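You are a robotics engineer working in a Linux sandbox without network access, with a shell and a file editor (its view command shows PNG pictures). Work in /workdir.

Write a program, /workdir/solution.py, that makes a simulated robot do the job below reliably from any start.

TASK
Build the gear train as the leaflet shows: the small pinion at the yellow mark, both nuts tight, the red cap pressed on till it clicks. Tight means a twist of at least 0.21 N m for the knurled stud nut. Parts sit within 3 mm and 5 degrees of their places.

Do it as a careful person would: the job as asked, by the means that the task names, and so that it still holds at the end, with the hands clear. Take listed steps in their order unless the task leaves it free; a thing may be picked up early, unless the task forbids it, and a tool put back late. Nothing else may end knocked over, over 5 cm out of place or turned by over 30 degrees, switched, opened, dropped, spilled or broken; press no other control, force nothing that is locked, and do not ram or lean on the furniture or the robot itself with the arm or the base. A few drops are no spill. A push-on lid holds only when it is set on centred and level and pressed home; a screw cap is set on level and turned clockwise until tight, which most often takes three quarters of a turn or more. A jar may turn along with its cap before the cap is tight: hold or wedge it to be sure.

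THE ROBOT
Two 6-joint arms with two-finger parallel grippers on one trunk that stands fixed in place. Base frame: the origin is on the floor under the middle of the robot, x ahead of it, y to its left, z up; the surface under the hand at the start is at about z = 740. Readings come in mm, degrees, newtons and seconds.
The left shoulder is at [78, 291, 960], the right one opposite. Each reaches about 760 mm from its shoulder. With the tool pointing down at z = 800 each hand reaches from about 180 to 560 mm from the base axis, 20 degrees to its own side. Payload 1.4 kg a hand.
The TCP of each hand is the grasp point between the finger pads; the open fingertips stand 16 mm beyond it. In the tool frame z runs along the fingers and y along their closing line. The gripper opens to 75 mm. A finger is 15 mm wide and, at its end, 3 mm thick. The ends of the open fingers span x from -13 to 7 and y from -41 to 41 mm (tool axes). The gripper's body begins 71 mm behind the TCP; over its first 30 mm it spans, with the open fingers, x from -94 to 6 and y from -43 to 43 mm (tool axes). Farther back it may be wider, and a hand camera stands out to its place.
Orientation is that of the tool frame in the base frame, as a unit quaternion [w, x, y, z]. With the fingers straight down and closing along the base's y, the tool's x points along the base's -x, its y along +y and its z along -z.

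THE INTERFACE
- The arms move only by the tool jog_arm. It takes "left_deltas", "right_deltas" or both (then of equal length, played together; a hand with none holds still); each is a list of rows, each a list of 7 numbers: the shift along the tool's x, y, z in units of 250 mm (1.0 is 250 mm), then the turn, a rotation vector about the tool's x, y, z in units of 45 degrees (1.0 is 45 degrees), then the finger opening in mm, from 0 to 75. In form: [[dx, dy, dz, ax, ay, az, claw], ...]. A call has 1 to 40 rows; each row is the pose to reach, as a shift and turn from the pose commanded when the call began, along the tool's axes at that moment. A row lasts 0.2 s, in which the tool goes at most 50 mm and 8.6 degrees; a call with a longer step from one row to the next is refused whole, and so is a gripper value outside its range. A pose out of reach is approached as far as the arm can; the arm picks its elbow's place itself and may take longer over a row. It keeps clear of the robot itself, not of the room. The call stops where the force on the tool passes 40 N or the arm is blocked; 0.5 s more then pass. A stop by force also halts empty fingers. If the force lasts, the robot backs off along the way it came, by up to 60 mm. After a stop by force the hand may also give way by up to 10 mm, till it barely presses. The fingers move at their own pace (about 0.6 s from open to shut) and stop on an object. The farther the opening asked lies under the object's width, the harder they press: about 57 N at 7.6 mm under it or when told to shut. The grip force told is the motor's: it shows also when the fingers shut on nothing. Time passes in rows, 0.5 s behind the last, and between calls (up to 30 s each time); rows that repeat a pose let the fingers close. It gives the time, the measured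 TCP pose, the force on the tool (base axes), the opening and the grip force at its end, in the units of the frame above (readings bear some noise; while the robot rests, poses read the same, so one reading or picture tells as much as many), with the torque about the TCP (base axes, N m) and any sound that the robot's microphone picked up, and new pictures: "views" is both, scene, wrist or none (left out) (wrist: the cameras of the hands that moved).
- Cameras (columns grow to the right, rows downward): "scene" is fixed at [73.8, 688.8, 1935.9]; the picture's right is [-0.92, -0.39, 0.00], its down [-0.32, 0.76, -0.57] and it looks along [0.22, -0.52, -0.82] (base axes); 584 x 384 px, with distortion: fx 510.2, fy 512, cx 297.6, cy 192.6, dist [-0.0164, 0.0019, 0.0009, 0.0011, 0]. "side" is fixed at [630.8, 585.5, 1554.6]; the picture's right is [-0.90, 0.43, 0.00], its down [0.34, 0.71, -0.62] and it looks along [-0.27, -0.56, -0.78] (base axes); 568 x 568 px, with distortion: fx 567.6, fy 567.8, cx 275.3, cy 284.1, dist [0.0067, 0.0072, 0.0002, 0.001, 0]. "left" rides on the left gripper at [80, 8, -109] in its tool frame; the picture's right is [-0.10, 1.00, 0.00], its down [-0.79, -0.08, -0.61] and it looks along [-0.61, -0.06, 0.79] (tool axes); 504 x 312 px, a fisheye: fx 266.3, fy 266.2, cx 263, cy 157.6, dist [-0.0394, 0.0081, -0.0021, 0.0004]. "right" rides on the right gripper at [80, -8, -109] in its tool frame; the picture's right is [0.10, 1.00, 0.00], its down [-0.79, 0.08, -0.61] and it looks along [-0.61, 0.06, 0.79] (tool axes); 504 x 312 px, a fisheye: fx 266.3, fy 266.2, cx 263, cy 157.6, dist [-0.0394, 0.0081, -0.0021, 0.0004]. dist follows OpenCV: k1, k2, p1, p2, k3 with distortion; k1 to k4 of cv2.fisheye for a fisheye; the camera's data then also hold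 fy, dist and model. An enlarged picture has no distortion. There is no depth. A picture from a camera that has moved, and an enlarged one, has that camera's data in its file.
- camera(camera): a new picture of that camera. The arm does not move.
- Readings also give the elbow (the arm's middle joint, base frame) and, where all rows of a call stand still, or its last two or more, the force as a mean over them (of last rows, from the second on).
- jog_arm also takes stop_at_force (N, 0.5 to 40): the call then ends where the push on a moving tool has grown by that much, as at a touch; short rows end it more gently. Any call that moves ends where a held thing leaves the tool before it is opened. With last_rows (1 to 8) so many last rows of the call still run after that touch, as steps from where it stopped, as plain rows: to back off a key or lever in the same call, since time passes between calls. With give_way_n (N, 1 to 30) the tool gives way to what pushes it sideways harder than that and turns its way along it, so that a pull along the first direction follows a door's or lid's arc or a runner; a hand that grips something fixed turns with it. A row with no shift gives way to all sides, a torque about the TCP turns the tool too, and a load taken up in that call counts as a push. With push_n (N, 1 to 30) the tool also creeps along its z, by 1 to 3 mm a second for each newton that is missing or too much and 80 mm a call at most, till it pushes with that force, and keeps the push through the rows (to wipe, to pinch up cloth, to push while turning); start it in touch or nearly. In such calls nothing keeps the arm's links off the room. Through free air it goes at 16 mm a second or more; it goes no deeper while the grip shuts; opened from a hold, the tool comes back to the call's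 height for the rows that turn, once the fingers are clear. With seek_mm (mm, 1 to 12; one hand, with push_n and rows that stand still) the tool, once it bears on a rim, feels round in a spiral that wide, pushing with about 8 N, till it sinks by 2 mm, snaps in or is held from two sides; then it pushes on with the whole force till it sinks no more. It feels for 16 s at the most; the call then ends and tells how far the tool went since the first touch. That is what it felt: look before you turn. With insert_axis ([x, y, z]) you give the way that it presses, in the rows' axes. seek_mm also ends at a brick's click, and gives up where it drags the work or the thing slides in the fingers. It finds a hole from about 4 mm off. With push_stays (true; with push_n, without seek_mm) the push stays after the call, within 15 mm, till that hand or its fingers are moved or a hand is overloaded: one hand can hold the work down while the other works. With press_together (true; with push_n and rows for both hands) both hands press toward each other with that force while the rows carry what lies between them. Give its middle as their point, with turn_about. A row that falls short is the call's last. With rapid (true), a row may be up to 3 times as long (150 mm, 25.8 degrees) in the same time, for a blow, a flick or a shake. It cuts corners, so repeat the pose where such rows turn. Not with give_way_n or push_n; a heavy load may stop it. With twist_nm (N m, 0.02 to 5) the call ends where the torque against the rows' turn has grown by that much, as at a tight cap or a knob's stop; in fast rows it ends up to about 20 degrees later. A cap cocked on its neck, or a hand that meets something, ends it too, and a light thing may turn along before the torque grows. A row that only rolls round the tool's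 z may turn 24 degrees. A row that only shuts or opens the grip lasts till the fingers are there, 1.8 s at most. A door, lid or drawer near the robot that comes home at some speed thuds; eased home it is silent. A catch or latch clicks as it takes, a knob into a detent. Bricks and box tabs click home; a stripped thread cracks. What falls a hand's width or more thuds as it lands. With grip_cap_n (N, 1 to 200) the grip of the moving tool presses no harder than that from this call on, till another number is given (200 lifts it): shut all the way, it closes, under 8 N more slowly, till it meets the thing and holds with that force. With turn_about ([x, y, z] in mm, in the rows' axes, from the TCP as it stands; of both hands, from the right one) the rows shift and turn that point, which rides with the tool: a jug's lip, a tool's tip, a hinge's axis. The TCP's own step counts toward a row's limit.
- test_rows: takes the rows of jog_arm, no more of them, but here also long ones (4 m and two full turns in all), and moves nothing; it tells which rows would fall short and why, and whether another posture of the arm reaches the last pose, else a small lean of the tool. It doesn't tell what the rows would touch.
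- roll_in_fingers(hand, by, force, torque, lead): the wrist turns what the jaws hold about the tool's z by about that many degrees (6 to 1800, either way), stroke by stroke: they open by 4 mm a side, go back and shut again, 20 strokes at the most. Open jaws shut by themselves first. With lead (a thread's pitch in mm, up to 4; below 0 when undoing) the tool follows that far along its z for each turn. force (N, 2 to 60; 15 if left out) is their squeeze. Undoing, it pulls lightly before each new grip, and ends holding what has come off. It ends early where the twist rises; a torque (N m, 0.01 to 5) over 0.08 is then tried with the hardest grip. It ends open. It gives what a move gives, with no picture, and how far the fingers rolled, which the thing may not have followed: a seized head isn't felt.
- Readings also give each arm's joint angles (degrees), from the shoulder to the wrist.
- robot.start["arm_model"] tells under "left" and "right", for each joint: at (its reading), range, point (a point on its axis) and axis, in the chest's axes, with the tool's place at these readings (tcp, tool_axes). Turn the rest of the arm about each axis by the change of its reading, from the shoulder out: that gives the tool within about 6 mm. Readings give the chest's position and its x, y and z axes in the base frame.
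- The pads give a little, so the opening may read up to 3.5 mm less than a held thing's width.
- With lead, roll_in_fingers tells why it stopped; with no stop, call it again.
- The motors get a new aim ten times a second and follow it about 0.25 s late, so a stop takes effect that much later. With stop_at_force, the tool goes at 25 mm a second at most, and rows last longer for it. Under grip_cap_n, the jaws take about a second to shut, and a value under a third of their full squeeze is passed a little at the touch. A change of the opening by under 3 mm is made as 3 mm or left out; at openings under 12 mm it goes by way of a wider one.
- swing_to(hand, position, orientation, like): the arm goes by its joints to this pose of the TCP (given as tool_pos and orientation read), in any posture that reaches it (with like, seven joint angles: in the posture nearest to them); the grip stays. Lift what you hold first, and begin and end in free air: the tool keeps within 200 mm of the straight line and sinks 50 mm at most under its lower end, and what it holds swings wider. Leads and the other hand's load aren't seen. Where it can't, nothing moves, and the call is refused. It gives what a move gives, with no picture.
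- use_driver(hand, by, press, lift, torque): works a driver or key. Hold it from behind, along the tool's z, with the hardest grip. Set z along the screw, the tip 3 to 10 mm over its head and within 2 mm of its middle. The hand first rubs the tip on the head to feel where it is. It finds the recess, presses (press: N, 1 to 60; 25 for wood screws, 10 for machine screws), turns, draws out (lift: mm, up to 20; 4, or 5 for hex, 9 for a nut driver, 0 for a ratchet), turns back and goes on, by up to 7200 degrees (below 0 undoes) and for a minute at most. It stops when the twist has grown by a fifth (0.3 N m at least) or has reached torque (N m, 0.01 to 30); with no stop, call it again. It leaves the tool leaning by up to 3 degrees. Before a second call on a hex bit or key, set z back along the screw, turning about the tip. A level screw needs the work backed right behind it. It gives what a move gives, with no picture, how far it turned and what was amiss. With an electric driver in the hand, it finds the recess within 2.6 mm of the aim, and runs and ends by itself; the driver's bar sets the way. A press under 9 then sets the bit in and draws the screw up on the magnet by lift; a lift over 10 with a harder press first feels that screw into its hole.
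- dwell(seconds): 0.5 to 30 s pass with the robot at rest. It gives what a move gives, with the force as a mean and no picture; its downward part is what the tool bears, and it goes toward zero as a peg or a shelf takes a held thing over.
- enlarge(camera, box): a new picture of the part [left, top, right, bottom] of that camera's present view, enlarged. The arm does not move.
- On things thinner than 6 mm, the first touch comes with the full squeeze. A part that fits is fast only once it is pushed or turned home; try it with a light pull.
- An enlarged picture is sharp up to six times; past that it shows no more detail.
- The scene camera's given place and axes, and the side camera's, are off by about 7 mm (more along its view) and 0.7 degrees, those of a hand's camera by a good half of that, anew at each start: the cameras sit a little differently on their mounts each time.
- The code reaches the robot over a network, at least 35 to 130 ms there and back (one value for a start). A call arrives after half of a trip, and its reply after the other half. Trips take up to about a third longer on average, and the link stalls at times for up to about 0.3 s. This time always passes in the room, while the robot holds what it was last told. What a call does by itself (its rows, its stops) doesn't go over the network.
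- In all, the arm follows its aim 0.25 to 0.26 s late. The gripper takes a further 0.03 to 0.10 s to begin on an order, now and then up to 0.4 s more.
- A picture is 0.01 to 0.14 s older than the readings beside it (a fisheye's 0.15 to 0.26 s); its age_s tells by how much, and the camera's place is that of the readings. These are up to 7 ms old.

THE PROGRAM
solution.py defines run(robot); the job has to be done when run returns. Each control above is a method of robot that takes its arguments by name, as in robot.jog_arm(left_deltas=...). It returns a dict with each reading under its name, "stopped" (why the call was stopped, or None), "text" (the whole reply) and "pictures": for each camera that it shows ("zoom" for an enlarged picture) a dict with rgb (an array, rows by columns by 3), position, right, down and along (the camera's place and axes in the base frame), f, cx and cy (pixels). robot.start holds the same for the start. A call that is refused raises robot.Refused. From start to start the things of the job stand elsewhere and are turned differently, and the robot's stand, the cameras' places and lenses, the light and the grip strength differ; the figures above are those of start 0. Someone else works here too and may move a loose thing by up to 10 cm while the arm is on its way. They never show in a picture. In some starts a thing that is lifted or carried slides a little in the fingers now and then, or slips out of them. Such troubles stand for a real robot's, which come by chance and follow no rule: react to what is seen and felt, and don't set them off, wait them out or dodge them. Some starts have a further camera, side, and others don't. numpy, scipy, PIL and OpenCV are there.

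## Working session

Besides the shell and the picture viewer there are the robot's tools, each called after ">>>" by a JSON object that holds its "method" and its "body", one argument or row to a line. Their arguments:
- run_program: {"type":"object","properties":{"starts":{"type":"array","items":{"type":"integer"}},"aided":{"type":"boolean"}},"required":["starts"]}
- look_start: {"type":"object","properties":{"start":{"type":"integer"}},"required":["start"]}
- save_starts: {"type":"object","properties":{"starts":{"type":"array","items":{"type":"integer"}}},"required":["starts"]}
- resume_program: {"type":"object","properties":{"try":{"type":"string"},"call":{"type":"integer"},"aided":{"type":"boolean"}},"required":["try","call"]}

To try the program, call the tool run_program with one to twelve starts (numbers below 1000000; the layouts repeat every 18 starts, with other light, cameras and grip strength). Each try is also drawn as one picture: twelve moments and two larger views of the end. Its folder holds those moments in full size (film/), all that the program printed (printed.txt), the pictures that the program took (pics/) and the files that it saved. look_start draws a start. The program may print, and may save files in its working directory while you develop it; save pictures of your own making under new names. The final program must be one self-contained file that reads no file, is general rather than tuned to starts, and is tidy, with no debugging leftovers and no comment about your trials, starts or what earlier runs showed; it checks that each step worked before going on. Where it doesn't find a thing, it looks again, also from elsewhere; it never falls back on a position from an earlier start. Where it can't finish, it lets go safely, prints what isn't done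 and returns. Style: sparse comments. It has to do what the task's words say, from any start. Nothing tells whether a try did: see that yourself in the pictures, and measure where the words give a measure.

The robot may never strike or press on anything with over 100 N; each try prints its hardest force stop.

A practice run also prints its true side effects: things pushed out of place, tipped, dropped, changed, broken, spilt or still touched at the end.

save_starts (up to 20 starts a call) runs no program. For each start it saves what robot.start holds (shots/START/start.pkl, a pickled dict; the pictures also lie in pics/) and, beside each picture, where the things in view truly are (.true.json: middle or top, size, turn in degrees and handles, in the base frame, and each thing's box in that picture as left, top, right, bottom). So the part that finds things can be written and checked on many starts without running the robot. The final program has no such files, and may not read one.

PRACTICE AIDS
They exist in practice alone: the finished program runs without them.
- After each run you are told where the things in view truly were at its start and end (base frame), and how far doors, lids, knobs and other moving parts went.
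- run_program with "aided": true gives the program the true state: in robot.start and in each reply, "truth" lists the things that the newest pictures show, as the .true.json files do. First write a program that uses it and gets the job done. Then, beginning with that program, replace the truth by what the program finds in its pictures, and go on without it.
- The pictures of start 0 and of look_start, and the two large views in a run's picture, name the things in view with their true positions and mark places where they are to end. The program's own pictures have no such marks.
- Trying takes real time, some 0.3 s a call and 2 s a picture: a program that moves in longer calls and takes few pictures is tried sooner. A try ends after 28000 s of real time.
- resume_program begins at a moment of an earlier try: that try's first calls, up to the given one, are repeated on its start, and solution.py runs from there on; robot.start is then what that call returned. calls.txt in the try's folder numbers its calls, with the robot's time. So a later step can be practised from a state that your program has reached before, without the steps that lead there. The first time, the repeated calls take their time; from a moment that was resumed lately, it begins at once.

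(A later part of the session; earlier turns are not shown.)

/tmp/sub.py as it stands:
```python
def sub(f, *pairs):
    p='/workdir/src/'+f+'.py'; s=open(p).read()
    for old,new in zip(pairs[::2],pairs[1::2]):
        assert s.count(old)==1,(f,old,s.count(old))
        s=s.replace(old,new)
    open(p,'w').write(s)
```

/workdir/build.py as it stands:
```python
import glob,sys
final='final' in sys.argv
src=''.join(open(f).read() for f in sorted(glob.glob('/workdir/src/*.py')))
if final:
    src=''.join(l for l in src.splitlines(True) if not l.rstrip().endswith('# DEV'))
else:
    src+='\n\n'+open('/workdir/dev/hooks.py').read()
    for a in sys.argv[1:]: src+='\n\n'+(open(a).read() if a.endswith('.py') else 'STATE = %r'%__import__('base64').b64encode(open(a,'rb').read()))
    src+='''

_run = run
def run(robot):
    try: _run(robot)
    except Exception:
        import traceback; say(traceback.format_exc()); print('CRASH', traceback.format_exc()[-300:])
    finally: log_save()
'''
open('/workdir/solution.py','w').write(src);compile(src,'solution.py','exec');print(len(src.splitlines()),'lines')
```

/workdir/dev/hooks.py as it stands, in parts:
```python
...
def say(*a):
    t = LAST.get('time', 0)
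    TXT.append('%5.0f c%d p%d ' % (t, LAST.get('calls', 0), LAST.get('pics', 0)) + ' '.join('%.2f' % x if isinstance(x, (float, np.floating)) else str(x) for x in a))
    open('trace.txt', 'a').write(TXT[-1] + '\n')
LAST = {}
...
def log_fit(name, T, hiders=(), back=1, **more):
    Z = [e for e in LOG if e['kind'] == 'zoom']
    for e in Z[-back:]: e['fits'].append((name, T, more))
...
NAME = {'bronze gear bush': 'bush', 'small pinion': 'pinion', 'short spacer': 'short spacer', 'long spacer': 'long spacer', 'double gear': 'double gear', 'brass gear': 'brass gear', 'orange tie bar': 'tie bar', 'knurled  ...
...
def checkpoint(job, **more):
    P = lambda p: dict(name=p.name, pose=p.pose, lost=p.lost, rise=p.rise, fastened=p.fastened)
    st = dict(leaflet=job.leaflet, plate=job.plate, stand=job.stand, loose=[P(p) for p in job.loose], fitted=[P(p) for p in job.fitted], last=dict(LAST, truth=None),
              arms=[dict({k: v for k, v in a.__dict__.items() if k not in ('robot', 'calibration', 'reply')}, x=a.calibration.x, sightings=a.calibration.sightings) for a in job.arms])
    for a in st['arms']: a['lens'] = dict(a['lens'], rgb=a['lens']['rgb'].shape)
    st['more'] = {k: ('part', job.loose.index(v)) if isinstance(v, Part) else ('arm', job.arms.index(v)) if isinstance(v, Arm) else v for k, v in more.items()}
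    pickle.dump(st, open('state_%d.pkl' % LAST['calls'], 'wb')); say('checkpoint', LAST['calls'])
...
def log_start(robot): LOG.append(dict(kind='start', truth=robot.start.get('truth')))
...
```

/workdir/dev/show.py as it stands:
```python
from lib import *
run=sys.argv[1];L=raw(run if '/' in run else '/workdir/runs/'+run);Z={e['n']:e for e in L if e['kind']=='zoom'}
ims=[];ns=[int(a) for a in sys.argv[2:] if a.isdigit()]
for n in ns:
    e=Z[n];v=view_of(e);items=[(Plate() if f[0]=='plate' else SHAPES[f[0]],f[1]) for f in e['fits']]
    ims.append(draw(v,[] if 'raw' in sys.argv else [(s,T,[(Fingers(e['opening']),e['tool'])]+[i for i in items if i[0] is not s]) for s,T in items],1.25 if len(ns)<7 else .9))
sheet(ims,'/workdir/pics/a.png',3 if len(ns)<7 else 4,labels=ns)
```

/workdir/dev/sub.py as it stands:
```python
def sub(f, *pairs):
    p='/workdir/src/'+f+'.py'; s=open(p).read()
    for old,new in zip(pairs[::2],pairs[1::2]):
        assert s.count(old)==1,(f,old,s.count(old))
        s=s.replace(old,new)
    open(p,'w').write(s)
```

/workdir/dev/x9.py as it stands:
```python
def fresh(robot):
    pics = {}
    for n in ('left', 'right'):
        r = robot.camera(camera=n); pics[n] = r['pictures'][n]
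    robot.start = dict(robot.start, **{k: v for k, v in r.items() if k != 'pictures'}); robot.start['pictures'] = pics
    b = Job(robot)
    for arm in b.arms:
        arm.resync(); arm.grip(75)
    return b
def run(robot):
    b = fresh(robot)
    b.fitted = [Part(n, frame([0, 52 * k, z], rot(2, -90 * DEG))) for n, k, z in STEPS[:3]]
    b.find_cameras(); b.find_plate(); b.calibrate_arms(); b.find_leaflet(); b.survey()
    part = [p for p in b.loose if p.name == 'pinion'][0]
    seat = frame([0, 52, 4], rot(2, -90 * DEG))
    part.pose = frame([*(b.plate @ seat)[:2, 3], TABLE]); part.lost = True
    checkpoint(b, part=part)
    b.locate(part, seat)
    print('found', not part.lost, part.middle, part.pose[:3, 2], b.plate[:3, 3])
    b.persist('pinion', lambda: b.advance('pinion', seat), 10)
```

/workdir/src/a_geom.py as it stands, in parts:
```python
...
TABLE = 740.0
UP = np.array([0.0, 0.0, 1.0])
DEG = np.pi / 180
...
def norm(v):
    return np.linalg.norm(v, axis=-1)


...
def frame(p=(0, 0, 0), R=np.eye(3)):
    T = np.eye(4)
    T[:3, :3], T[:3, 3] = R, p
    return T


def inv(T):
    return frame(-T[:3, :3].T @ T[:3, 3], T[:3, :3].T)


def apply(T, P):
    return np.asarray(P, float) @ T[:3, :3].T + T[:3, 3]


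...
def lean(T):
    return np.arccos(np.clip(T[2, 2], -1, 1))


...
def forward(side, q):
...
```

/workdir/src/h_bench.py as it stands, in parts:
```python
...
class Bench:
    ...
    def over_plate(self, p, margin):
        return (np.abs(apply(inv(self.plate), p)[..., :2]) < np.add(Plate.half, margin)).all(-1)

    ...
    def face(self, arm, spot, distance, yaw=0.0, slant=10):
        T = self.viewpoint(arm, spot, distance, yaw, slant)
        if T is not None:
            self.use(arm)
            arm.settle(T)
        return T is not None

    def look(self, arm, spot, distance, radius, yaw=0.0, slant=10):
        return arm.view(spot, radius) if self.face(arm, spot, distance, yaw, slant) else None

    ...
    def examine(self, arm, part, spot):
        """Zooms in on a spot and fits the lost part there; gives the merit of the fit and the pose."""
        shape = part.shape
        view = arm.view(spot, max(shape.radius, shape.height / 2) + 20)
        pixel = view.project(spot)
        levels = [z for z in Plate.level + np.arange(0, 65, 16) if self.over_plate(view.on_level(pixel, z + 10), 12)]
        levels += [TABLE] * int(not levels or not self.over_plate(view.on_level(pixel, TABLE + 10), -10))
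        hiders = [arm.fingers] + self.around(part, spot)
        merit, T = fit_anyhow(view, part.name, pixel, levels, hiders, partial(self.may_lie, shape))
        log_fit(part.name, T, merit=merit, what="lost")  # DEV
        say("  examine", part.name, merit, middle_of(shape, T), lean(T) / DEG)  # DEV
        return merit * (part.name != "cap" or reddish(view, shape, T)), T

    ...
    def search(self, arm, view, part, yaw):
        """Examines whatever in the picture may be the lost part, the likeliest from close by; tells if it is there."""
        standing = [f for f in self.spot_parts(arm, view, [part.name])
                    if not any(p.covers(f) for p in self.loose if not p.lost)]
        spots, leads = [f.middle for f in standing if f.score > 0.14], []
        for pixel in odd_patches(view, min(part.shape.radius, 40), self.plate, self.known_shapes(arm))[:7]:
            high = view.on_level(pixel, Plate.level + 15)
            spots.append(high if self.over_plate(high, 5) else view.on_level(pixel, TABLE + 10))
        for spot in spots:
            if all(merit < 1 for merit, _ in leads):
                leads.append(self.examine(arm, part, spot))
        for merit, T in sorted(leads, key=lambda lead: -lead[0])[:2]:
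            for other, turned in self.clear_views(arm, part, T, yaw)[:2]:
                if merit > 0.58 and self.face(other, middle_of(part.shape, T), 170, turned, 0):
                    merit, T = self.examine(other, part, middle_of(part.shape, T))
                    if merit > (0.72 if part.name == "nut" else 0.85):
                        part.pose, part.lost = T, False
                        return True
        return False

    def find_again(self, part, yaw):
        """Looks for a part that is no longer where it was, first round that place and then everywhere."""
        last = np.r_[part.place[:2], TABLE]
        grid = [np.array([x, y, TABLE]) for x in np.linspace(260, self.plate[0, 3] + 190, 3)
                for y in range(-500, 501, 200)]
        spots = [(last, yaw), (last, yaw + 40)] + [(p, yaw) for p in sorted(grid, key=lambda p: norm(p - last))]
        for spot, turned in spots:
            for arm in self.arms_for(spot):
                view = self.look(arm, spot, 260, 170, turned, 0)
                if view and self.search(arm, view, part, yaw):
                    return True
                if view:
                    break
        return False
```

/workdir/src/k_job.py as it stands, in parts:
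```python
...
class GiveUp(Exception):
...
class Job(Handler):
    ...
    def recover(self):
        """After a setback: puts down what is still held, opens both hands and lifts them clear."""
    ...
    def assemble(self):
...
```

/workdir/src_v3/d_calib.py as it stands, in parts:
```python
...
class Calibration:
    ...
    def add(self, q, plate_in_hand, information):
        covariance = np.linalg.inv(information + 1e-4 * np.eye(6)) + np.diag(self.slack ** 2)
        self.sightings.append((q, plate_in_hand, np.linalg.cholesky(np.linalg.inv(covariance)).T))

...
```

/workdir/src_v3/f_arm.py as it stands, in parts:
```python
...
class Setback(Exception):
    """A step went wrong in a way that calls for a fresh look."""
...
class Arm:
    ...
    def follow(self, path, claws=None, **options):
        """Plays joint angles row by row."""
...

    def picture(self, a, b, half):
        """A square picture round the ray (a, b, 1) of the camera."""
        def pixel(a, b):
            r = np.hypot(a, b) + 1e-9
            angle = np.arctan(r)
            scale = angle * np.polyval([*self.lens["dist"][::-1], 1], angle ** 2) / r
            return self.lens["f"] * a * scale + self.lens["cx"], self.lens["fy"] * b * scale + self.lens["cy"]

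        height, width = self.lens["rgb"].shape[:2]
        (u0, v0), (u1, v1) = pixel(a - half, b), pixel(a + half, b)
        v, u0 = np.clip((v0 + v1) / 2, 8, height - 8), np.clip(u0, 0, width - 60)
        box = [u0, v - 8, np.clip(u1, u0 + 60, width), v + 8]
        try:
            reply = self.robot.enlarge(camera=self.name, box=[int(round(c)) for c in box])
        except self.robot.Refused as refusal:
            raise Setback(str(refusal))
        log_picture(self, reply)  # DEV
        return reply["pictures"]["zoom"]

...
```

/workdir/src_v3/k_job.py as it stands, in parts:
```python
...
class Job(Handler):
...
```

View /workdir/pics/a.png

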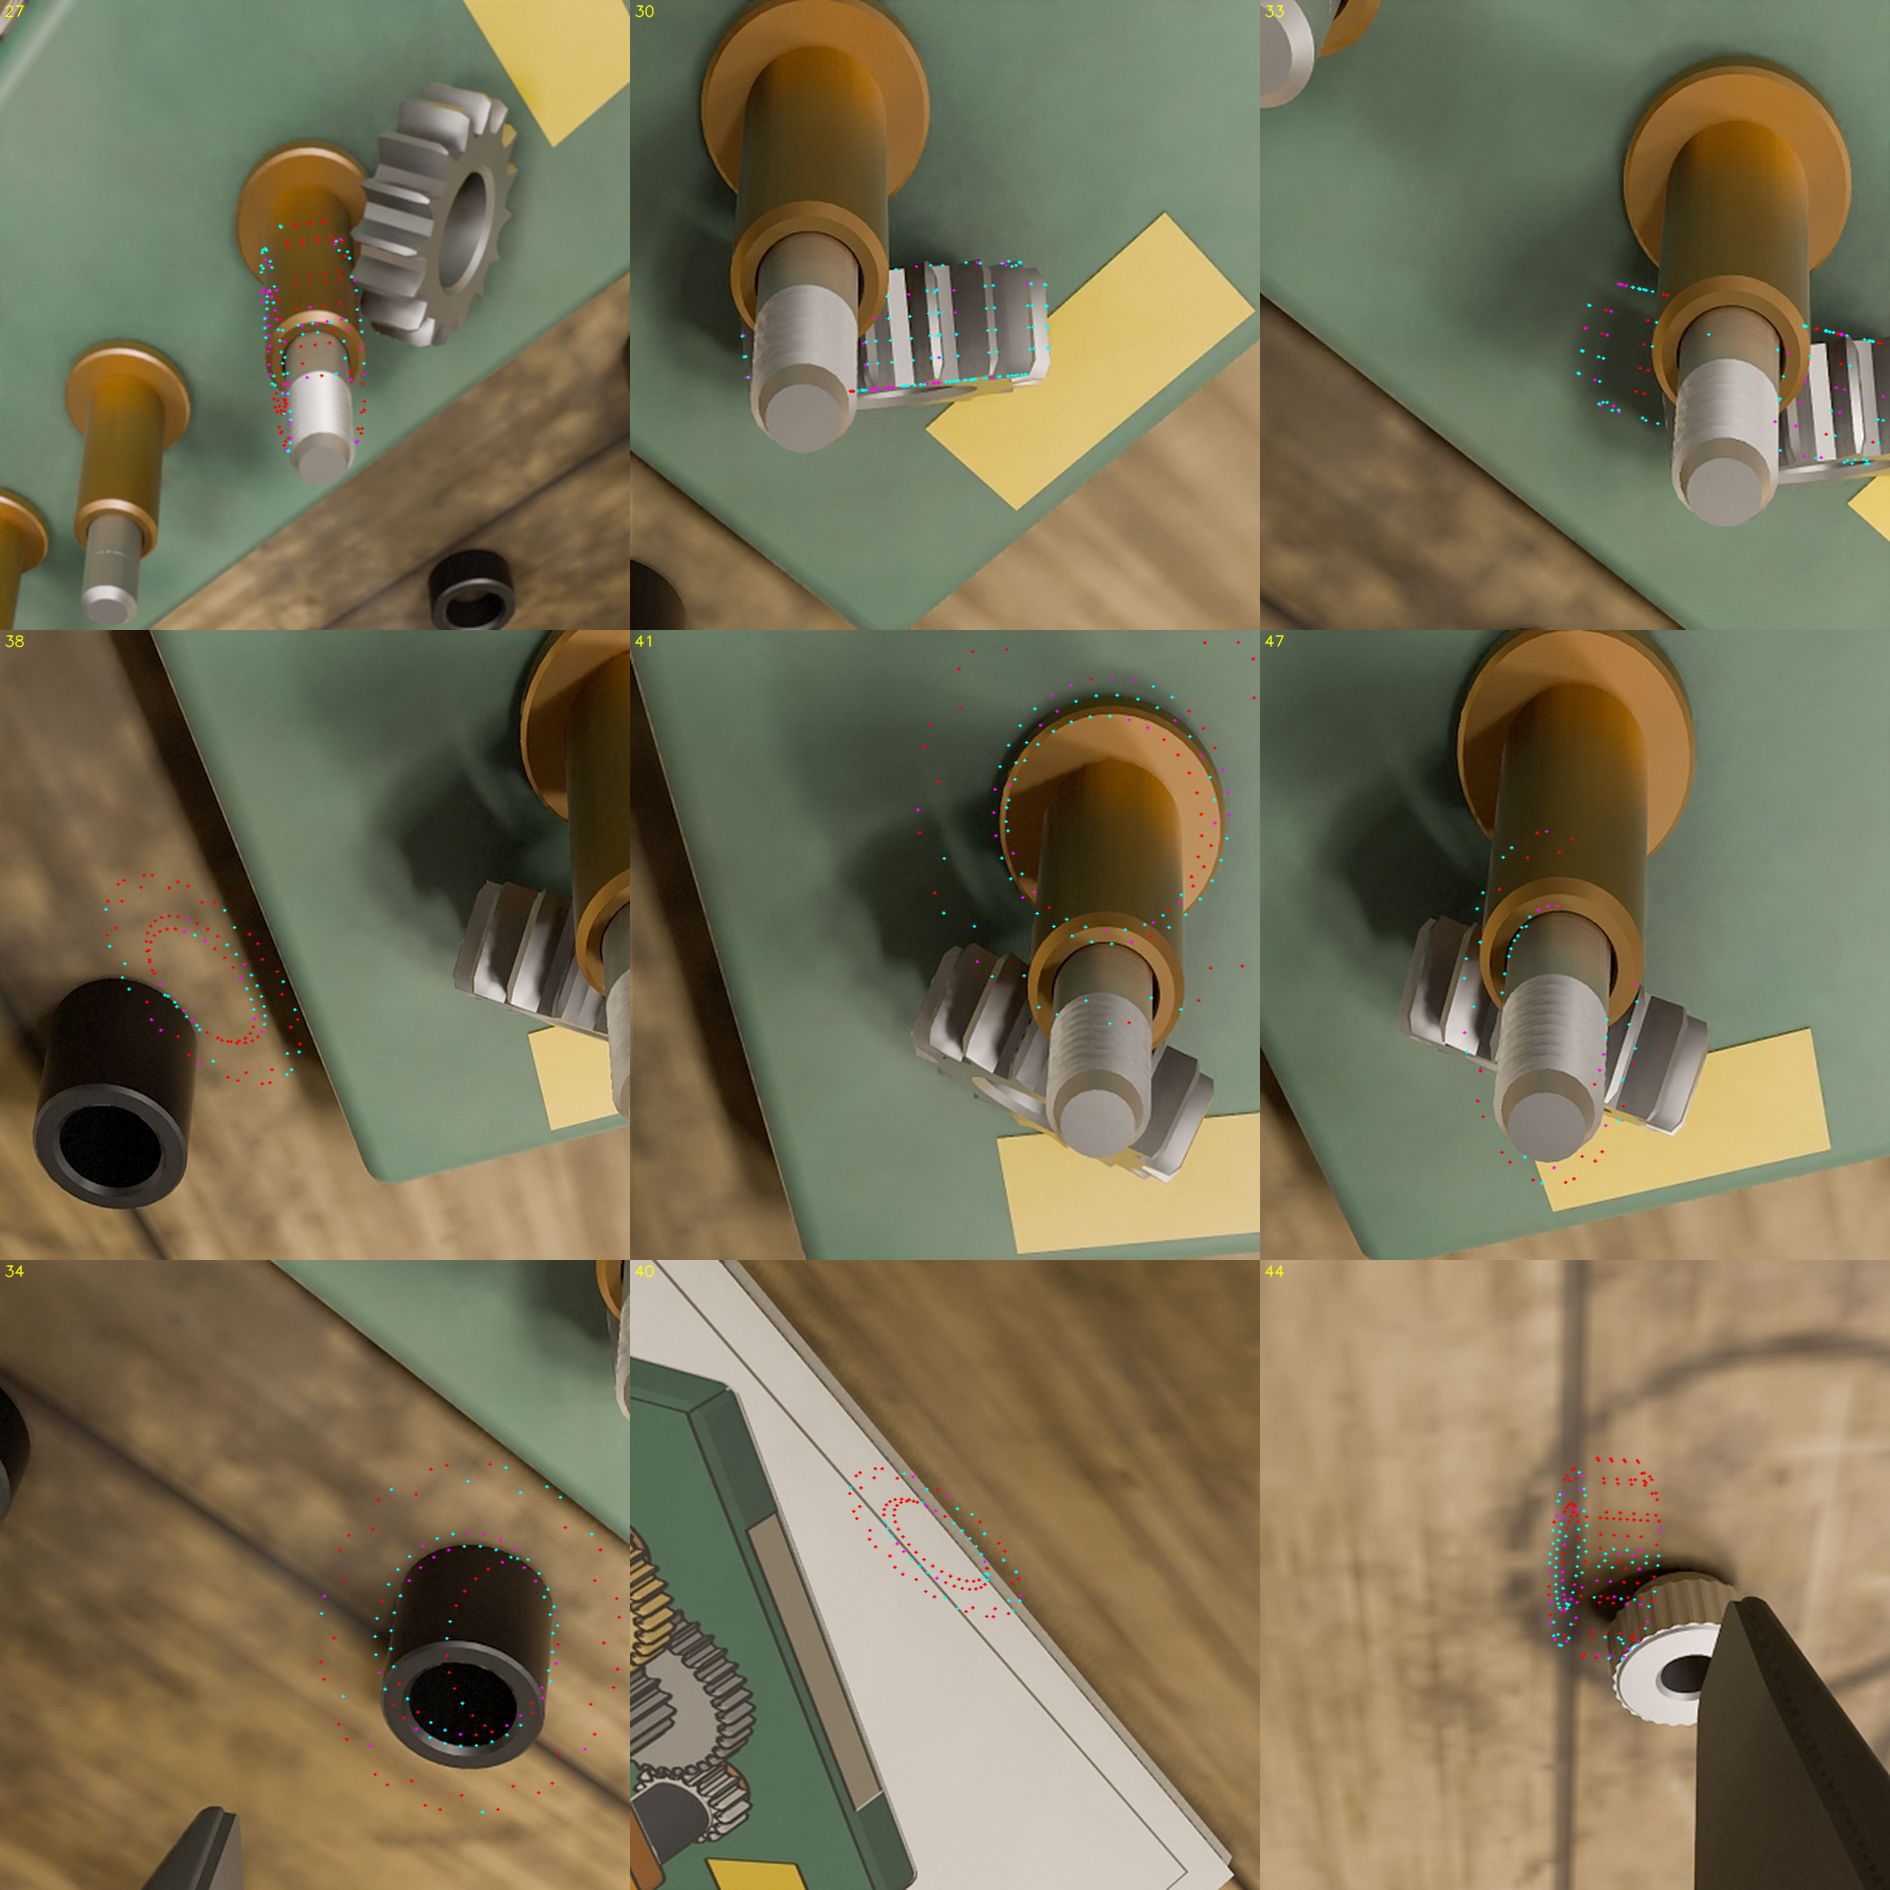

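```bash
cd /workdir; python - <<'E'
import sys;sys.path.insert(0,'dev')
from sub import sub
sub('h_bench','''        log_fit(part.name, T, merit=merit, what="lost")  # DEV
''','''        log_fit(part.name, T, merit=merit, what="lost", spot=spot, scene=scene_of(self))  # DEV
''','''                view = self.look(arm, spot, 260, 170, turned, 0)
''','''                view = self.look(arm, spot, 260, 170, turned, 0)
                view and log_fit(part.name, part.pose, what="wide", scene=scene_of(self))  # DEV
''')
s=open('dev/hooks.py').read()
s+='''def scene_of(b):
    P = lambda p: (p.name, p.pose, p.lost)
    return dict(plate=b.plate, leaflet=b.leaflet, loose=[P(p) for p in b.loose], fitted=[P(p) for p in b.fitted])
'''
open('dev/hooks.py','w').write(s)
open('dev/lib.py','a').write('def scene_of(b): pass\n')
E
cat > dev/x10.py <<'E'
DROPPED = set()
_carry = Job.carry
def carry(self, arm, part, held, goal):
    if len(self.fitted) in DROPPED or not self.over_plate(goal[:3, 3], 0): return _carry(self, arm, part, held, goal)
    DROPPED.add(len(self.fitted)); follow = arm.follow
    def cut(path, claws=None, **o):
        P = np.array([forward(arm.side, q)[:3, 3] for q in path]); way = np.cumsum(np.r_[0, norm(np.diff(P, axis=0))])
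        n = max(4, int(np.searchsorted(way, way[-1] * RNG.uniform(0.35, 0.97))))
        follow(path[:n + 1], [0] * (n - 1) + [min(75, arm.opening + 20)] * 2)
    arm.follow = cut
    try: _carry(self, arm, part, held, goal)
    except Setback: pass
    finally: del arm.follow
    part.pose = frame([*(arm.pose @ held)[:2, 3], TABLE]); self.in_hand = None; self.recover()
    say('DROPPED', part.name, apply(inv(self.plate), part.place)); checkpoint(self, part=part)
    STORY.append('| %s@%.0f,%.0f c%d' % (part.name, *apply(inv(self.plate), part.place)[:2], LAST['calls']))
Job.carry = lambda self, *a: (carry(self, *a), None if self.in_hand else (_ for _ in ()).throw(Setback('dropped')))[0]
STORY = []
_find = Job.find_again
def find_again(self, part, yaw):
    n0 = LAST['pics']; search = self.search
    def counted(*a):
        if LAST['pics'] - n0 > 45: raise GiveUp('search too long')
        return search(*a)
    self.search = counted
    try: ok = _find(self, part, yaw)
    finally: del self.search
    if ok:
        G = lambda t: np.array(t['centre']) - C + np.r_[self.plate[:2, 3], 0]
        t = min([t for t in LAST['truth'] or [] if NAME.get(t['name']) == part.name] or [dict(centre=[0, 0, 0], tilt=-1)], key=lambda t: norm(G(t) - part.middle))
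        STORY.append('n%d l%d/%d e%.0f' % (LAST['pics'] - n0, lean(part.pose) / DEG, t['tilt'], norm(G(t) - part.middle))); say('FOUND', STORY[-1])
    return ok
Job.find_again = find_again
def run(robot):
    global RNG, C
    RNG = np.random.default_rng(int(robot.start['left_tool_pos'][0] * 10 + robot.start['left_ft_force'][0] * 1000 + 5000))
    C = np.r_[[t['centre'] for t in robot.start['truth'] if 'quad' in t['name']][0][:2], 0]
    b = Job(robot); log_start(robot); import builtins; pr = builtins.print
    globals()['print'] = lambda s: None if 'dropped' in s else STORY.append('<' + s.split(': ', 1)[-1][:32] + '>')
    try: b.assemble(); STORY.append('BUILT')
    except GiveUp as e: STORY.append('GAVE UP ' + str(e))
    finally: globals()['print'] = pr; pr(' '.join(STORY))
E
python build.py dev/x10.py
```

```text
2179 lines
```

>>> {"method": "run_program", "body": {
  "starts": [0,7,16],
  "aided": true
}}

```text
start 0: the program ran to its end; ended at 2217 s after 954 calls; force stops 0; side effects: none; picture: runs/033_start0/film.png
truly, at the start (base frame, mm): bronze gear bush middle [651.0, 208.0, 761.0], turned -5.0 degrees; bronze gear bush middle [290.0, 99.0, 761.0], turned 170.0 degrees; bronze gear bush middle [586.0, -30.0, 761.0], turned -147.0 degrees; small pinion middle [442.0, 255.0, 746.0], turned 151.0 degrees; short spacer middle [475.0, 367.0, 746.0], turned 38.0 degrees; long spacer middle [269.0, 290.0, 752.0], turned -169.0 degrees; double gear middle [280.0, -184.0, 758.0], turned -4.0 degrees; brass gear middle [434.0, -398.0, 752.0], turned -122.0 degrees; orange tie bar middle [317.0, -391.0, 745.0], turned 94.0 degrees; knurled stud nut middle [444.0, 195.0, 749.0], turned -113.0 degrees; knurled stud nut middle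 [398.0, 139.0, 749.0], turned 160.0 degrees; red dust cap middle [503.0, -255.0, 748.0], turned -89.0 degrees; green gear quadrant middle [405.0, -50.0, 784.0], turned -90.0 degrees
truly, at the end (base frame, mm): bronze gear bush middle [405.0, -102.0, 783.0], turned 16.0 degrees; bronze gear bush middle [405.0, 2.0, 783.0], turned 147.0 degrees; bronze gear bush middle [405.0, -50.0, 783.0], turned -106.0 degrees; small pinion middle [405.0, 2.0, 772.0], turned 166.0 degrees; short spacer middle [405.0, -102.0, 772.0], turned -19.0 degrees; long spacer middle [405.0, 2.0, 790.0], turned 60.0 degrees; double gear middle [405.0, -50.0, 784.0], turned 21.0 degrees; brass gear middle [405.0, -102.0, 791.0], turned -45.0 degrees; orange tie bar middle [405.0, -50.0, 809.0], turned -90.0 degrees; knurled stud nut middle [405.0, -102.0, 823.0], turned -83.0 degrees; knurled stud nut middle [405.0, 2.0, 823.0], turned 126.0 degrees; red dust cap middle [405.0, -50.0, 822.0], turned 3.0 degrees; green gear quadrant middle [405.0, -50.0, 784.0], turned -90.0 degrees; leaflet middle [758.0, -59.0, 873.0], turned -100.0 degrees
| bush@-67,107 c57 n3 l0/0 e1 | bush@25,3 c103 n3 l0/0 e1 | bush@27,-13 c154 n3 l97/97 e1 n4 l97/97 e2 n3 l0/0 e2 | pinion@9,132 c230 n3 l35/35 e1 <stopped in row 1 (left hand): th> n3 l0/0 e1 | short spacer@16,42 c284 n5 l0/0 e1 | double gear@-43,-47 c319 n9 l0/0 e2 | long spacer@-14,81 c381 n9 l90/90 e1 n3 l0/0 e2 | brass gear@16,-187 c451 n3 l0/0 e2 | tie bar@-40,-152 c490 n3 l0/0 e1 | nut@10,112 c532 n9 l55/56 e2 <the nut lies otherwise than plan> | nut@-5,-12 c729 n9 l179/180 e1 n3 l0/0 e2 | cap@15,-39 c908 n3 l0/0 e1 BUILT

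start 7: the program ran to its end; ended at 1957 s after 844 calls; force stops 0; side effects: none; picture: runs/033_start7/film.png
truly, at the start (base frame, mm): bronze gear bush middle [291.0, 208.0, 761.0], turned 48.0 degrees; bronze gear bush middle [499.0, -26.0, 761.0], turned 132.0 degrees; bronze gear bush middle [345.0, 110.0, 761.0], turned -41.0 degrees; small pinion middle [456.0, 137.0, 746.0], turned -122.0 degrees; short spacer middle [471.0, 331.0, 746.0], turned -138.0 degrees; long spacer middle [263.0, 102.0, 752.0], turned -54.0 degrees; double gear middle [358.0, -267.0, 758.0], turned 170.0 degrees; brass gear middle [315.0, -385.0, 752.0], turned -135.0 degrees; orange tie bar middle [472.0, -270.0, 745.0], turned 71.0 degrees; knurled stud nut middle [519.0, 208.0, 749.0], turned 149.0 degrees; knurled stud nut middle [547.0, 292.0, 749.0], turned -76.0 degrees; red dust cap middle [468.0, -400.0, 748.0], turned -1.0 degrees; green gear quadrant middle [405.0, -50.0, 784.0], turned -90.0 degrees; leaflet middle [685.0, -61.0, 873.0], turned -91.0 degrees
truly, at the end (base frame, mm): bronze gear bush middle [405.0, -50.0, 783.0], turned 50.0 degrees; bronze gear bush middle [405.0, -102.0, 783.0], turned -171.0 degrees; bronze gear bush middle [405.0, 2.0, 783.0], turned -52.0 degrees; small pinion middle [405.0, 2.0, 772.0], turned -122.0 degrees; short spacer middle [405.0, -102.0, 772.0], turned 172.0 degrees; long spacer middle [406.0, 2.0, 790.0], turned -86.0 degrees; double gear middle [405.0, -50.0, 784.0], turned -112.0 degrees; brass gear middle [405.0, -102.0, 791.0], turned -36.0 degrees; orange tie bar middle [405.0, -50.0, 809.0], turned -90.0 degrees; knurled stud nut middle [405.0, -102.0, 823.0], turned 121.0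 degrees; knurled stud nut middle [405.0, 2.0, 823.0], turned -137.0 degrees; red dust cap middle [405.0, -50.0, 822.0], turned 46.0 degrees; green gear quadrant middle [405.0, -50.0, 784.0], turned -90.0 degrees; leaflet middle [685.0, -61.0, 873.0], turned -91.0 degrees
| bush@44,41 c61 n3 l0/0 e2 | bush@18,4 c100 n3 l97/98 e2 n5 l97/97 e1 n3 l0/0 e1 | bush@-39,-30 c176 n3 l0/0 e1 | pinion@28,135 c216 n3 l0/0 e2 | short spacer@15,45 c258 n3 l0/0 e2 | double gear@-12,-86 c290 n24 l19/19 e2 | long spacer@-35,73 c354 n30 l0/0 e1 | brass gear@-12,-111 c423 n3 l0/0 e2 | tie bar@-3,-27 c468 n3 l13/166 e1 | nut@40,140 c509 n3 l0/0 e2 | nut@38,87 c663 n3 l0/0 e1 | cap@15,-117 c815 n3 l0/0 e2 BUILT

start 16: the program ran to its end; ended at 2240 s after 898 calls; force stops 0; side effects: none; picture: runs/033_start16/film.png
truly, at the start (base frame, mm): bronze gear bush middle [346.0, 10.0, 761.0], turned -73.0 degrees; bronze gear bush middle [358.0, 250.0, 761.0], turned -131.0 degrees; bronze gear bush middle [419.0, 280.0, 761.0], turned 105.0 degrees; small pinion middle [567.0, 108.0, 746.0], turned -5.0 degrees; short spacer middle [572.0, -38.0, 746.0], turned 85.0 degrees; long spacer middle [543.0, 39.0, 752.0], turned -106.0 degrees; double gear middle [368.0, -265.0, 758.0], turned 60.0 degrees; brass gear middle [331.0, -419.0, 752.0], turned -5.0 degrees; orange tie bar middle [535.0, -428.0, 745.0], turned -67.0 degrees; knurled stud nut middle [394.0, 168.0, 749.0], turned 165.0 degrees; knurled stud nut middle [525.0, 184.0, 749.0], turned 75.0 degrees; red dust cap middle [582.0, -203.0, 748.0], turned -157.0 degrees; green gear quadrant middle [455.0, -50.0, 784.0], turned -90.0 degrees
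truly, at the end (base frame, mm): bronze gear bush middle [455.0, -50.0, 783.0], turned -67.0 degrees; bronze gear bush middle [455.0, -102.0, 783.0], turned -145.0 degrees; bronze gear bush middle [455.0, 2.0, 783.0], turned 66.0 degrees; small pinion middle [455.0, 2.0, 772.0], turned -133.0 degrees; short spacer middle [455.0, -102.0, 772.0], turned 96.0 degrees; long spacer middle [455.0, 2.0, 790.0], turned -160.0 degrees; double gear middle [455.0, -50.0, 784.0], turned 125.0 degrees; brass gear middle [455.0, -102.0, 791.0], turned 59.0 degrees; orange tie bar middle [455.0, -50.0, 809.0], turned -90.0 degrees; knurled stud nut middle [455.0, 2.0, 823.0], turned 137.0 degrees; knurled stud nut middle [455.0, -102.0, 823.0], turned -42.0 degrees; red dust cap middle [455.0, -50.0, 822.0], turned -147.0 degrees; green gear quadrant middle [455.0, -50.0, 784.0], turned -90.0 degrees; leaflet middle [787.0, -19.0, 873.0], turned -91.0 degrees
| bush@-34,140 c58 n3 l97/98 e2 | bush@-43,21 c93 n3 l0/0 e2 n3 l97/97 e3 n3 l0/0 e3 | bush@-19,-11 c172 n3 l0/0 e1 | pinion@22,74 c217 n3 l0/180 e2 | short spacer@59,-20 c259 n3 l0/0 e2 | double gear@-30,-90 c296 n3 l0/0 e3 | long spacer@57,80 c330 n3 l0/0 e1 | brass gear@-0,-69 c368 n3 l0/0 e2 | tie bar@0,-36 c423 n17 l0/180 e4 | nut@12,92 c484 n3 l0/0 e2 | nut@6,16 c658 n9 l179/180 e2 n3 l89/90 e3 n3 l0/0 e3 | cap@11,-14 c856 n4 l0/0 e3 BUILT
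```

```bash
cd /workdir; python build.py dev/x9.py; grep -n "DROPPED\|FOUND\|examine" runs/033_start7/trace.txt | sed -n 20,85p | cut -c1-130
```

```text
2157 lines
102:  481 c190 p70 FOUND n3 l0/0 e1
123:  534 c216 p78 DROPPED pinion [ 28.41 134.77 -22.  ]
130:  562 c228 p84   examine pinion 1.24 [439.41 129.75 746.2 ] 0.06
131:  568 c230 p85   examine pinion 1.22 [439.54 130.54 745.14] 0.04
132:  568 c230 p85 FOUND n3 l0/0 e2
156:  622 c258 p95 DROPPED short spacer [ 15.14  45.13 -22.  ]
159:  634 c263 p97   examine short spacer 1.19 [419.68  49.09 768.32] 0.09
160:  640 c265 p98   examine short spacer 1.20 [419.    49.52 768.11] 0.10
161:  640 c265 p98 FOUND n3 l0/0 e2
182:  689 c290 p106 DROPPED double gear [-11.68 -85.69 -22.  ]
189:  716 c301 p112   examine double gear 0.30 [ 370.65 -196.75  783.4 ] 28.29
190:  716 c302 p113   examine double gear 0.28 [467.77 -70.28 783.66] 41.13
191:  716 c303 p114   examine double gear 0.30 [ 482.6  -206.29  769.33] 22.42
192:  716 c304 p115   examine double gear 0.19 [375.38  44.51 809.75] 48.19
193:  716 c305 p116   examine double gear 0.38 [ 379.76 -107.3   854.51] 52.45
194:  734 c308 p118   examine double gear 0.19 [ 362.68 -202.55  758.52] 0.00
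195:  734 c309 p119   examine double gear 0.30 [535.21 -97.07 768.76] 28.01
196:  734 c310 p120   examine double gear 0.25 [262.14  74.43 770.07] 16.34
197:  734 c311 p121   examine double gear 0.30 [472.52   5.4  782.44] 41.51
198:  750 c314 p123   examine double gear 0.18 [ 411.36 -186.48  785.3 ] 37.17
199:  750 c315 p124   examine double gear 0.19 [473.25 -65.07 775.17] 42.03
200:  750 c316 p125   examine double gear 0.35 [ 382.91 -101.39  844.77] 46.89
201:  750 c317 p126   examine double gear 0.24 [ 537.64 -158.15  776.56] 29.19
202:  750 c318 p127   examine double gear 0.21 [383.6   -8.08 815.54] 18.80
203:  750 c319 p128   examine double gear 0.23 [ 536.91 -183.59  777.04] 28.74
204:  750 c320 p129   examine double gear 0.25 [486.82 165.09 758.55] 0.03
205:  774 c323 p131   examine double gear 0.34 [200.96 -85.74 758.59] 0.02
206:  774 c324 p132   examine double gear 0.96 [ 360.52 -201.9   769.29] 19.07
207:  774 c325 p133   examine double gear 0.30 [412.92 -78.4  852.1 ] 22.69
208:  788 c327 p134   examine double gear 1.02 [ 361.45 -201.15  769.29] 19.01
209:  788 c327 p134 FOUND n24 l19/19 e2
231:  847 c354 p142 DROPPED long spacer [-35.04  73.5  -22.  ]
238:  875 c366 p148   examine long spacer 0.51 [335.75  52.52 747.57] 80.52
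239:  875 c367 p149   examine long spacer 0.21 [319.43  54.9  752.49] 0.00
240:  875 c368 p150   examine long spacer -1.00 [215.55  18.55 752.5 ] 0.00
241:  875 c369 p151   examine long spacer 0.46 [456.17  28.75 774.34] 90.00
242:  875 c370 p152   examine long spacer 0.38 [ 341.12 -211.57  752.54] 89.98
243:  875 c371 p153   examine long spacer 0.30 [510.77  69.49 752.5 ] 89.97
244:  875 c372 p154   examine long spacer 0.37 [ 340.61 -215.82  752.46] 89.98
245:  875 c373 p155   examine long spacer -1.00 [353.88 125.02 752.5 ] 0.00
246:  887 c376 p157   examine long spacer 0.45 [334.93  49.61 757.34] 97.87
247:  887 c377 p158   examine long spacer 0.47 [335.26  51.01 759.39] 81.72
248:  887 c378 p159   examine long spacer 0.59 [498.92 169.9  760.88] 54.92
249:  887 c379 p160   examine long spacer 0.52 [553.98  40.91 752.55] 89.97
250:  887 c380 p161   examine long spacer 0.33 [510.14 114.7  749.81] 63.73
251:  887 c381 p162   examine long spacer 0.33 [369.23 185.21 752.47] 89.97
252:  887 c382 p163   examine long spacer 0.39 [ 473.75 -169.99  752.41] 90.00
253:  887 c383 p164   examine long spacer 0.18 [328.2  114.58 752.47] 90.00
254:  900 c385 p165   examine long spacer 0.47 [510.97 182.17 751.46] 99.46
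255:  906 c388 p167   examine long spacer 0.21 [321.94  54.98 752.44] 0.04
256:  906 c389 p168   examine long spacer 0.57 [508.82 206.12 752.3 ] 89.98
257:  906 c390 p169   examine long spacer 0.38 [558.75 118.89 756.65] 47.45
258:  906 c391 p170   examine long spacer -1.00 [359.71 167.5  752.5 ] 0.00
259:  906 c392 p171   examine long spacer 0.58 [419.96 -30.97 782.46] 99.76
260:  906 c393 p172   examine long spacer 0.42 [465.17  43.   752.32] 89.93
261:  906 c394 p173   examine long spacer 0.38 [465.25  23.26 752.54] 89.97
262:  918 c397 p175   examine long spacer 1.20 [319.36  55.53 752.48] 0.15
263:  924 c399 p176   examine long spacer 1.27 [319.95  54.   752.19] 0.03
264:  924 c399 p176 FOUND n30 l0/0 e1
282:  975 c423 p182 DROPPED brass gear [ -11.7  -110.61  -22.  ]
289: 1003 c435 p188   examine brass gear 1.24 [ 366.37 -208.36  751.76] 0.07
290: 1010 c437 p189   examine brass gear 1.28 [ 365.91 -209.61  752.15] 0.14
291: 1010 c437 p189 FOUND n3 l0/0 e2
317: 1085 c468 p199 DROPPED tie bar [ -2.57 -27.35 -22.  ]
324: 1114 c480 p205   examine tie bar 1.17 [308.59 -71.34 757.55] 13.47
325: 1125 c482 p206   examine tie bar 1.16 [308.26 -71.63 757.74] 13.66
```

>>> {"method": "resume_program", "body": {
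  "try": "030_start196",
  "call": 153
}}

```text
start 196: the program ran to its end; ended at 665 s after 128 calls; force stops 0; side effects: none; picture: runs/034_start196/film.png
truly, at the start (base frame, mm): bronze gear bush middle [346.0, 10.0, 761.0], turned -73.0 degrees; bronze gear bush middle [358.0, 250.0, 761.0], turned -131.0 degrees; bronze gear bush middle [419.0, 280.0, 761.0], turned 105.0 degrees; small pinion middle [567.0, 108.0, 746.0], turned -5.0 degrees; short spacer middle [572.0, -38.0, 746.0], turned 85.0 degrees; long spacer middle [543.0, 39.0, 752.0], turned -106.0 degrees; double gear middle [368.0, -265.0, 758.0], turned 60.0 degrees; brass gear middle [331.0, -419.0, 752.0], turned -5.0 degrees; orange tie bar middle [535.0, -428.0, 745.0], turned -67.0 degrees; knurled stud nut middle [394.0, 168.0, 749.0], turned 165.0 degrees; knurled stud nut middle [525.0, 184.0, 749.0], turned 75.0 degrees; red dust cap middle [582.0, -203.0, 748.0], turned -157.0 degrees; green gear quadrant middle [455.0, -50.0, 784.0], turned -90.0 degrees
truly, at the end (base frame, mm): bronze gear bush middle [455.0, -50.0, 783.0], turned -85.0 degrees; bronze gear bush middle [455.0, 2.0, 783.0], turned -147.0 degrees; bronze gear bush middle [455.0, -102.0, 783.0], turned 59.0 degrees; small pinion middle [455.0, 2.0, 772.0], turned -169.0 degrees; short spacer middle [572.0, -38.0, 746.0], turned 85.0 degrees; long spacer middle [543.0, 39.0, 752.0], turned -106.0 degrees; double gear middle [368.0, -265.0, 758.0], turned 60.0 degrees; brass gear middle [331.0, -419.0, 752.0], turned -5.0 degrees; orange tie bar middle [535.0, -428.0, 745.0], turned -67.0 degrees; knurled stud nut middle [394.0, 168.0, 749.0], turned 165.0 degrees; knurled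 stud nut middle [525.0, 184.0, 749.0], turned 75.0 degrees; red dust cap middle [582.0, -203.0, 748.0], turned -157.0 degrees; green gear quadrant middle [455.0, -50.0, 784.0], turned -90.0 degrees; leaflet middle [787.0, -19.0, 873.0], turned -91.0 degrees
found True [458.9   14.3  778.63] [0.51 0.63 0.59] [450.3  -57.84 762.  ]
```

```bash
cd /workdir; python dev/show.py 033_start7 111 112 117 118 122 123 147 148 149 156 166 167
```

```text
(no output)
```

View /workdir/pics/a.png

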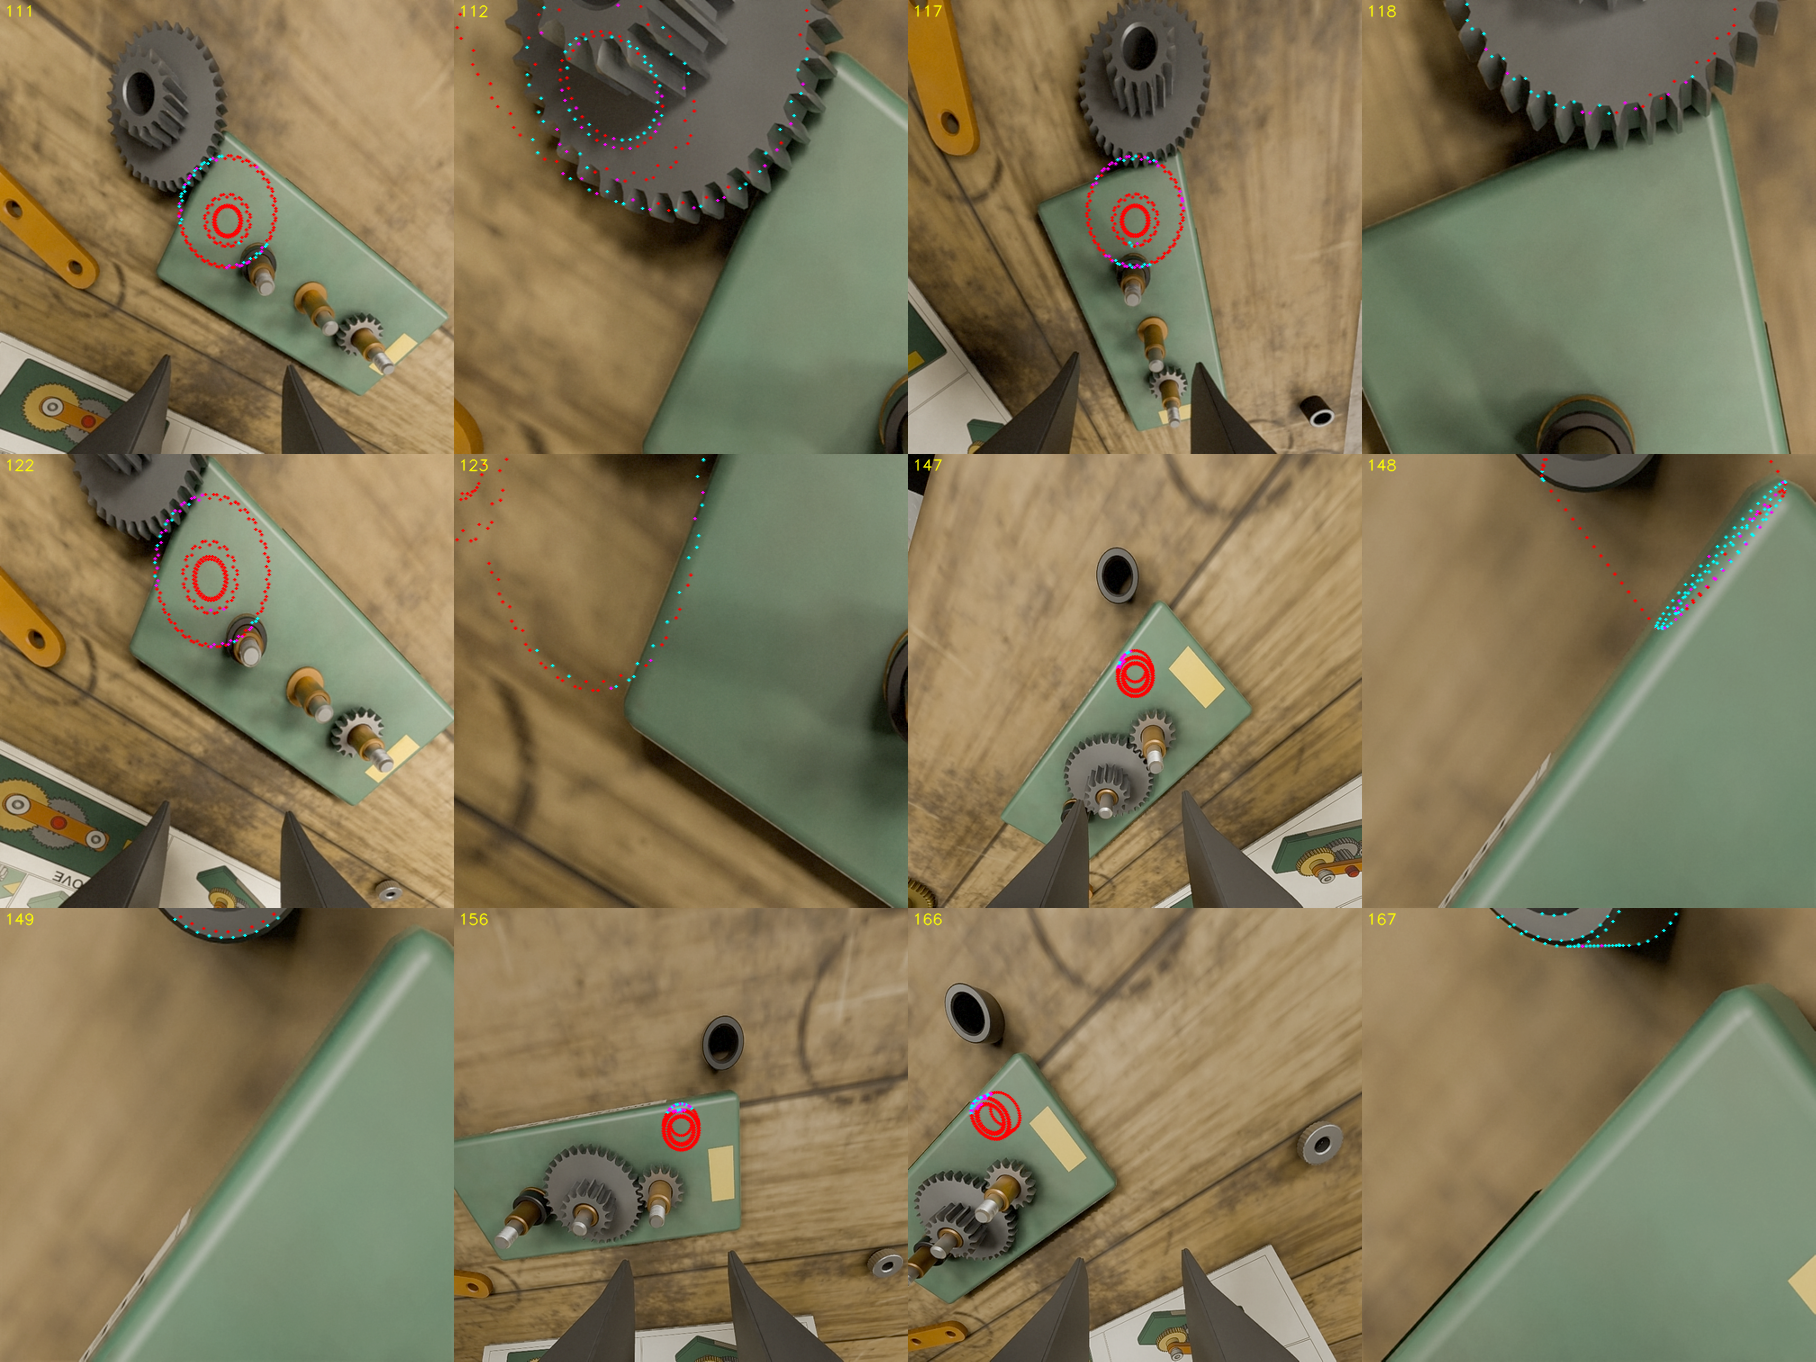

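```bash
cd /workdir; python - <<'E'
import sys;sys.path.insert(0,'dev')
from sub import sub
sub('f_arm',
'''    def picture(self, a, b, half):
        """A square picture round the ray (a, b, 1) of the camera."""
        def pixel(a, b):
            r = np.hypot(a, b) + 1e-9
            angle = np.arctan(r)
            scale = angle * np.polyval([*self.lens["dist"][::-1], 1], angle ** 2) / r
            return self.lens["f"] * a * scale + self.lens["cx"], self.lens["fy"] * b * scale + self.lens["cy"]

        height, width = self.lens["rgb"].shape[:2]
        (u0, v0), (u1, v1) = pixel(a - half, b), pixel(a + half, b)
''','''    def pixel(self, a, b):
        """Where the ray (a, b, 1) of the camera shows in its fisheye picture."""
        r = np.hypot(a, b) + 1e-9
        angle = np.arctan(r)
        scale = angle * np.polyval([*self.lens["dist"][::-1], 1], angle ** 2) / r
        return self.lens["f"] * a * scale + self.lens["cx"], self.lens["fy"] * b * scale + self.lens["cy"]

    def sees(self, point):
        """Whether a picture can be centred on the point from here."""
        x, y, z = apply(inv(self.pose @ self.mount), point)
        (u, v), (height, width) = self.pixel(x / max(z, 1), y / max(z, 1)), self.lens["rgb"].shape[:2]
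        return 30 < u < width - 30 and 0 < v < height

    def picture(self, a, b, half):
        """A square picture round the ray (a, b, 1) of the camera."""
        height, width = self.lens["rgb"].shape[:2]
        (u0, v0), (u1, v1) = self.pixel(a - half, b), self.pixel(a + half, b)
''')
sub('h_bench',
'''            if all(merit < 1 for merit, _ in leads):
''','''            if all(merit < 1 for merit, _ in leads) and (arm.sees(spot) or self.face(arm, spot, 230, yaw, 0)):
''')
E
sed -i 's/RNG.uniform(0.35, 0.97)/RNG.uniform(0.55, 0.98)/' dev/x10.py; python build.py dev/x10.py
```

```text
2186 lines
```

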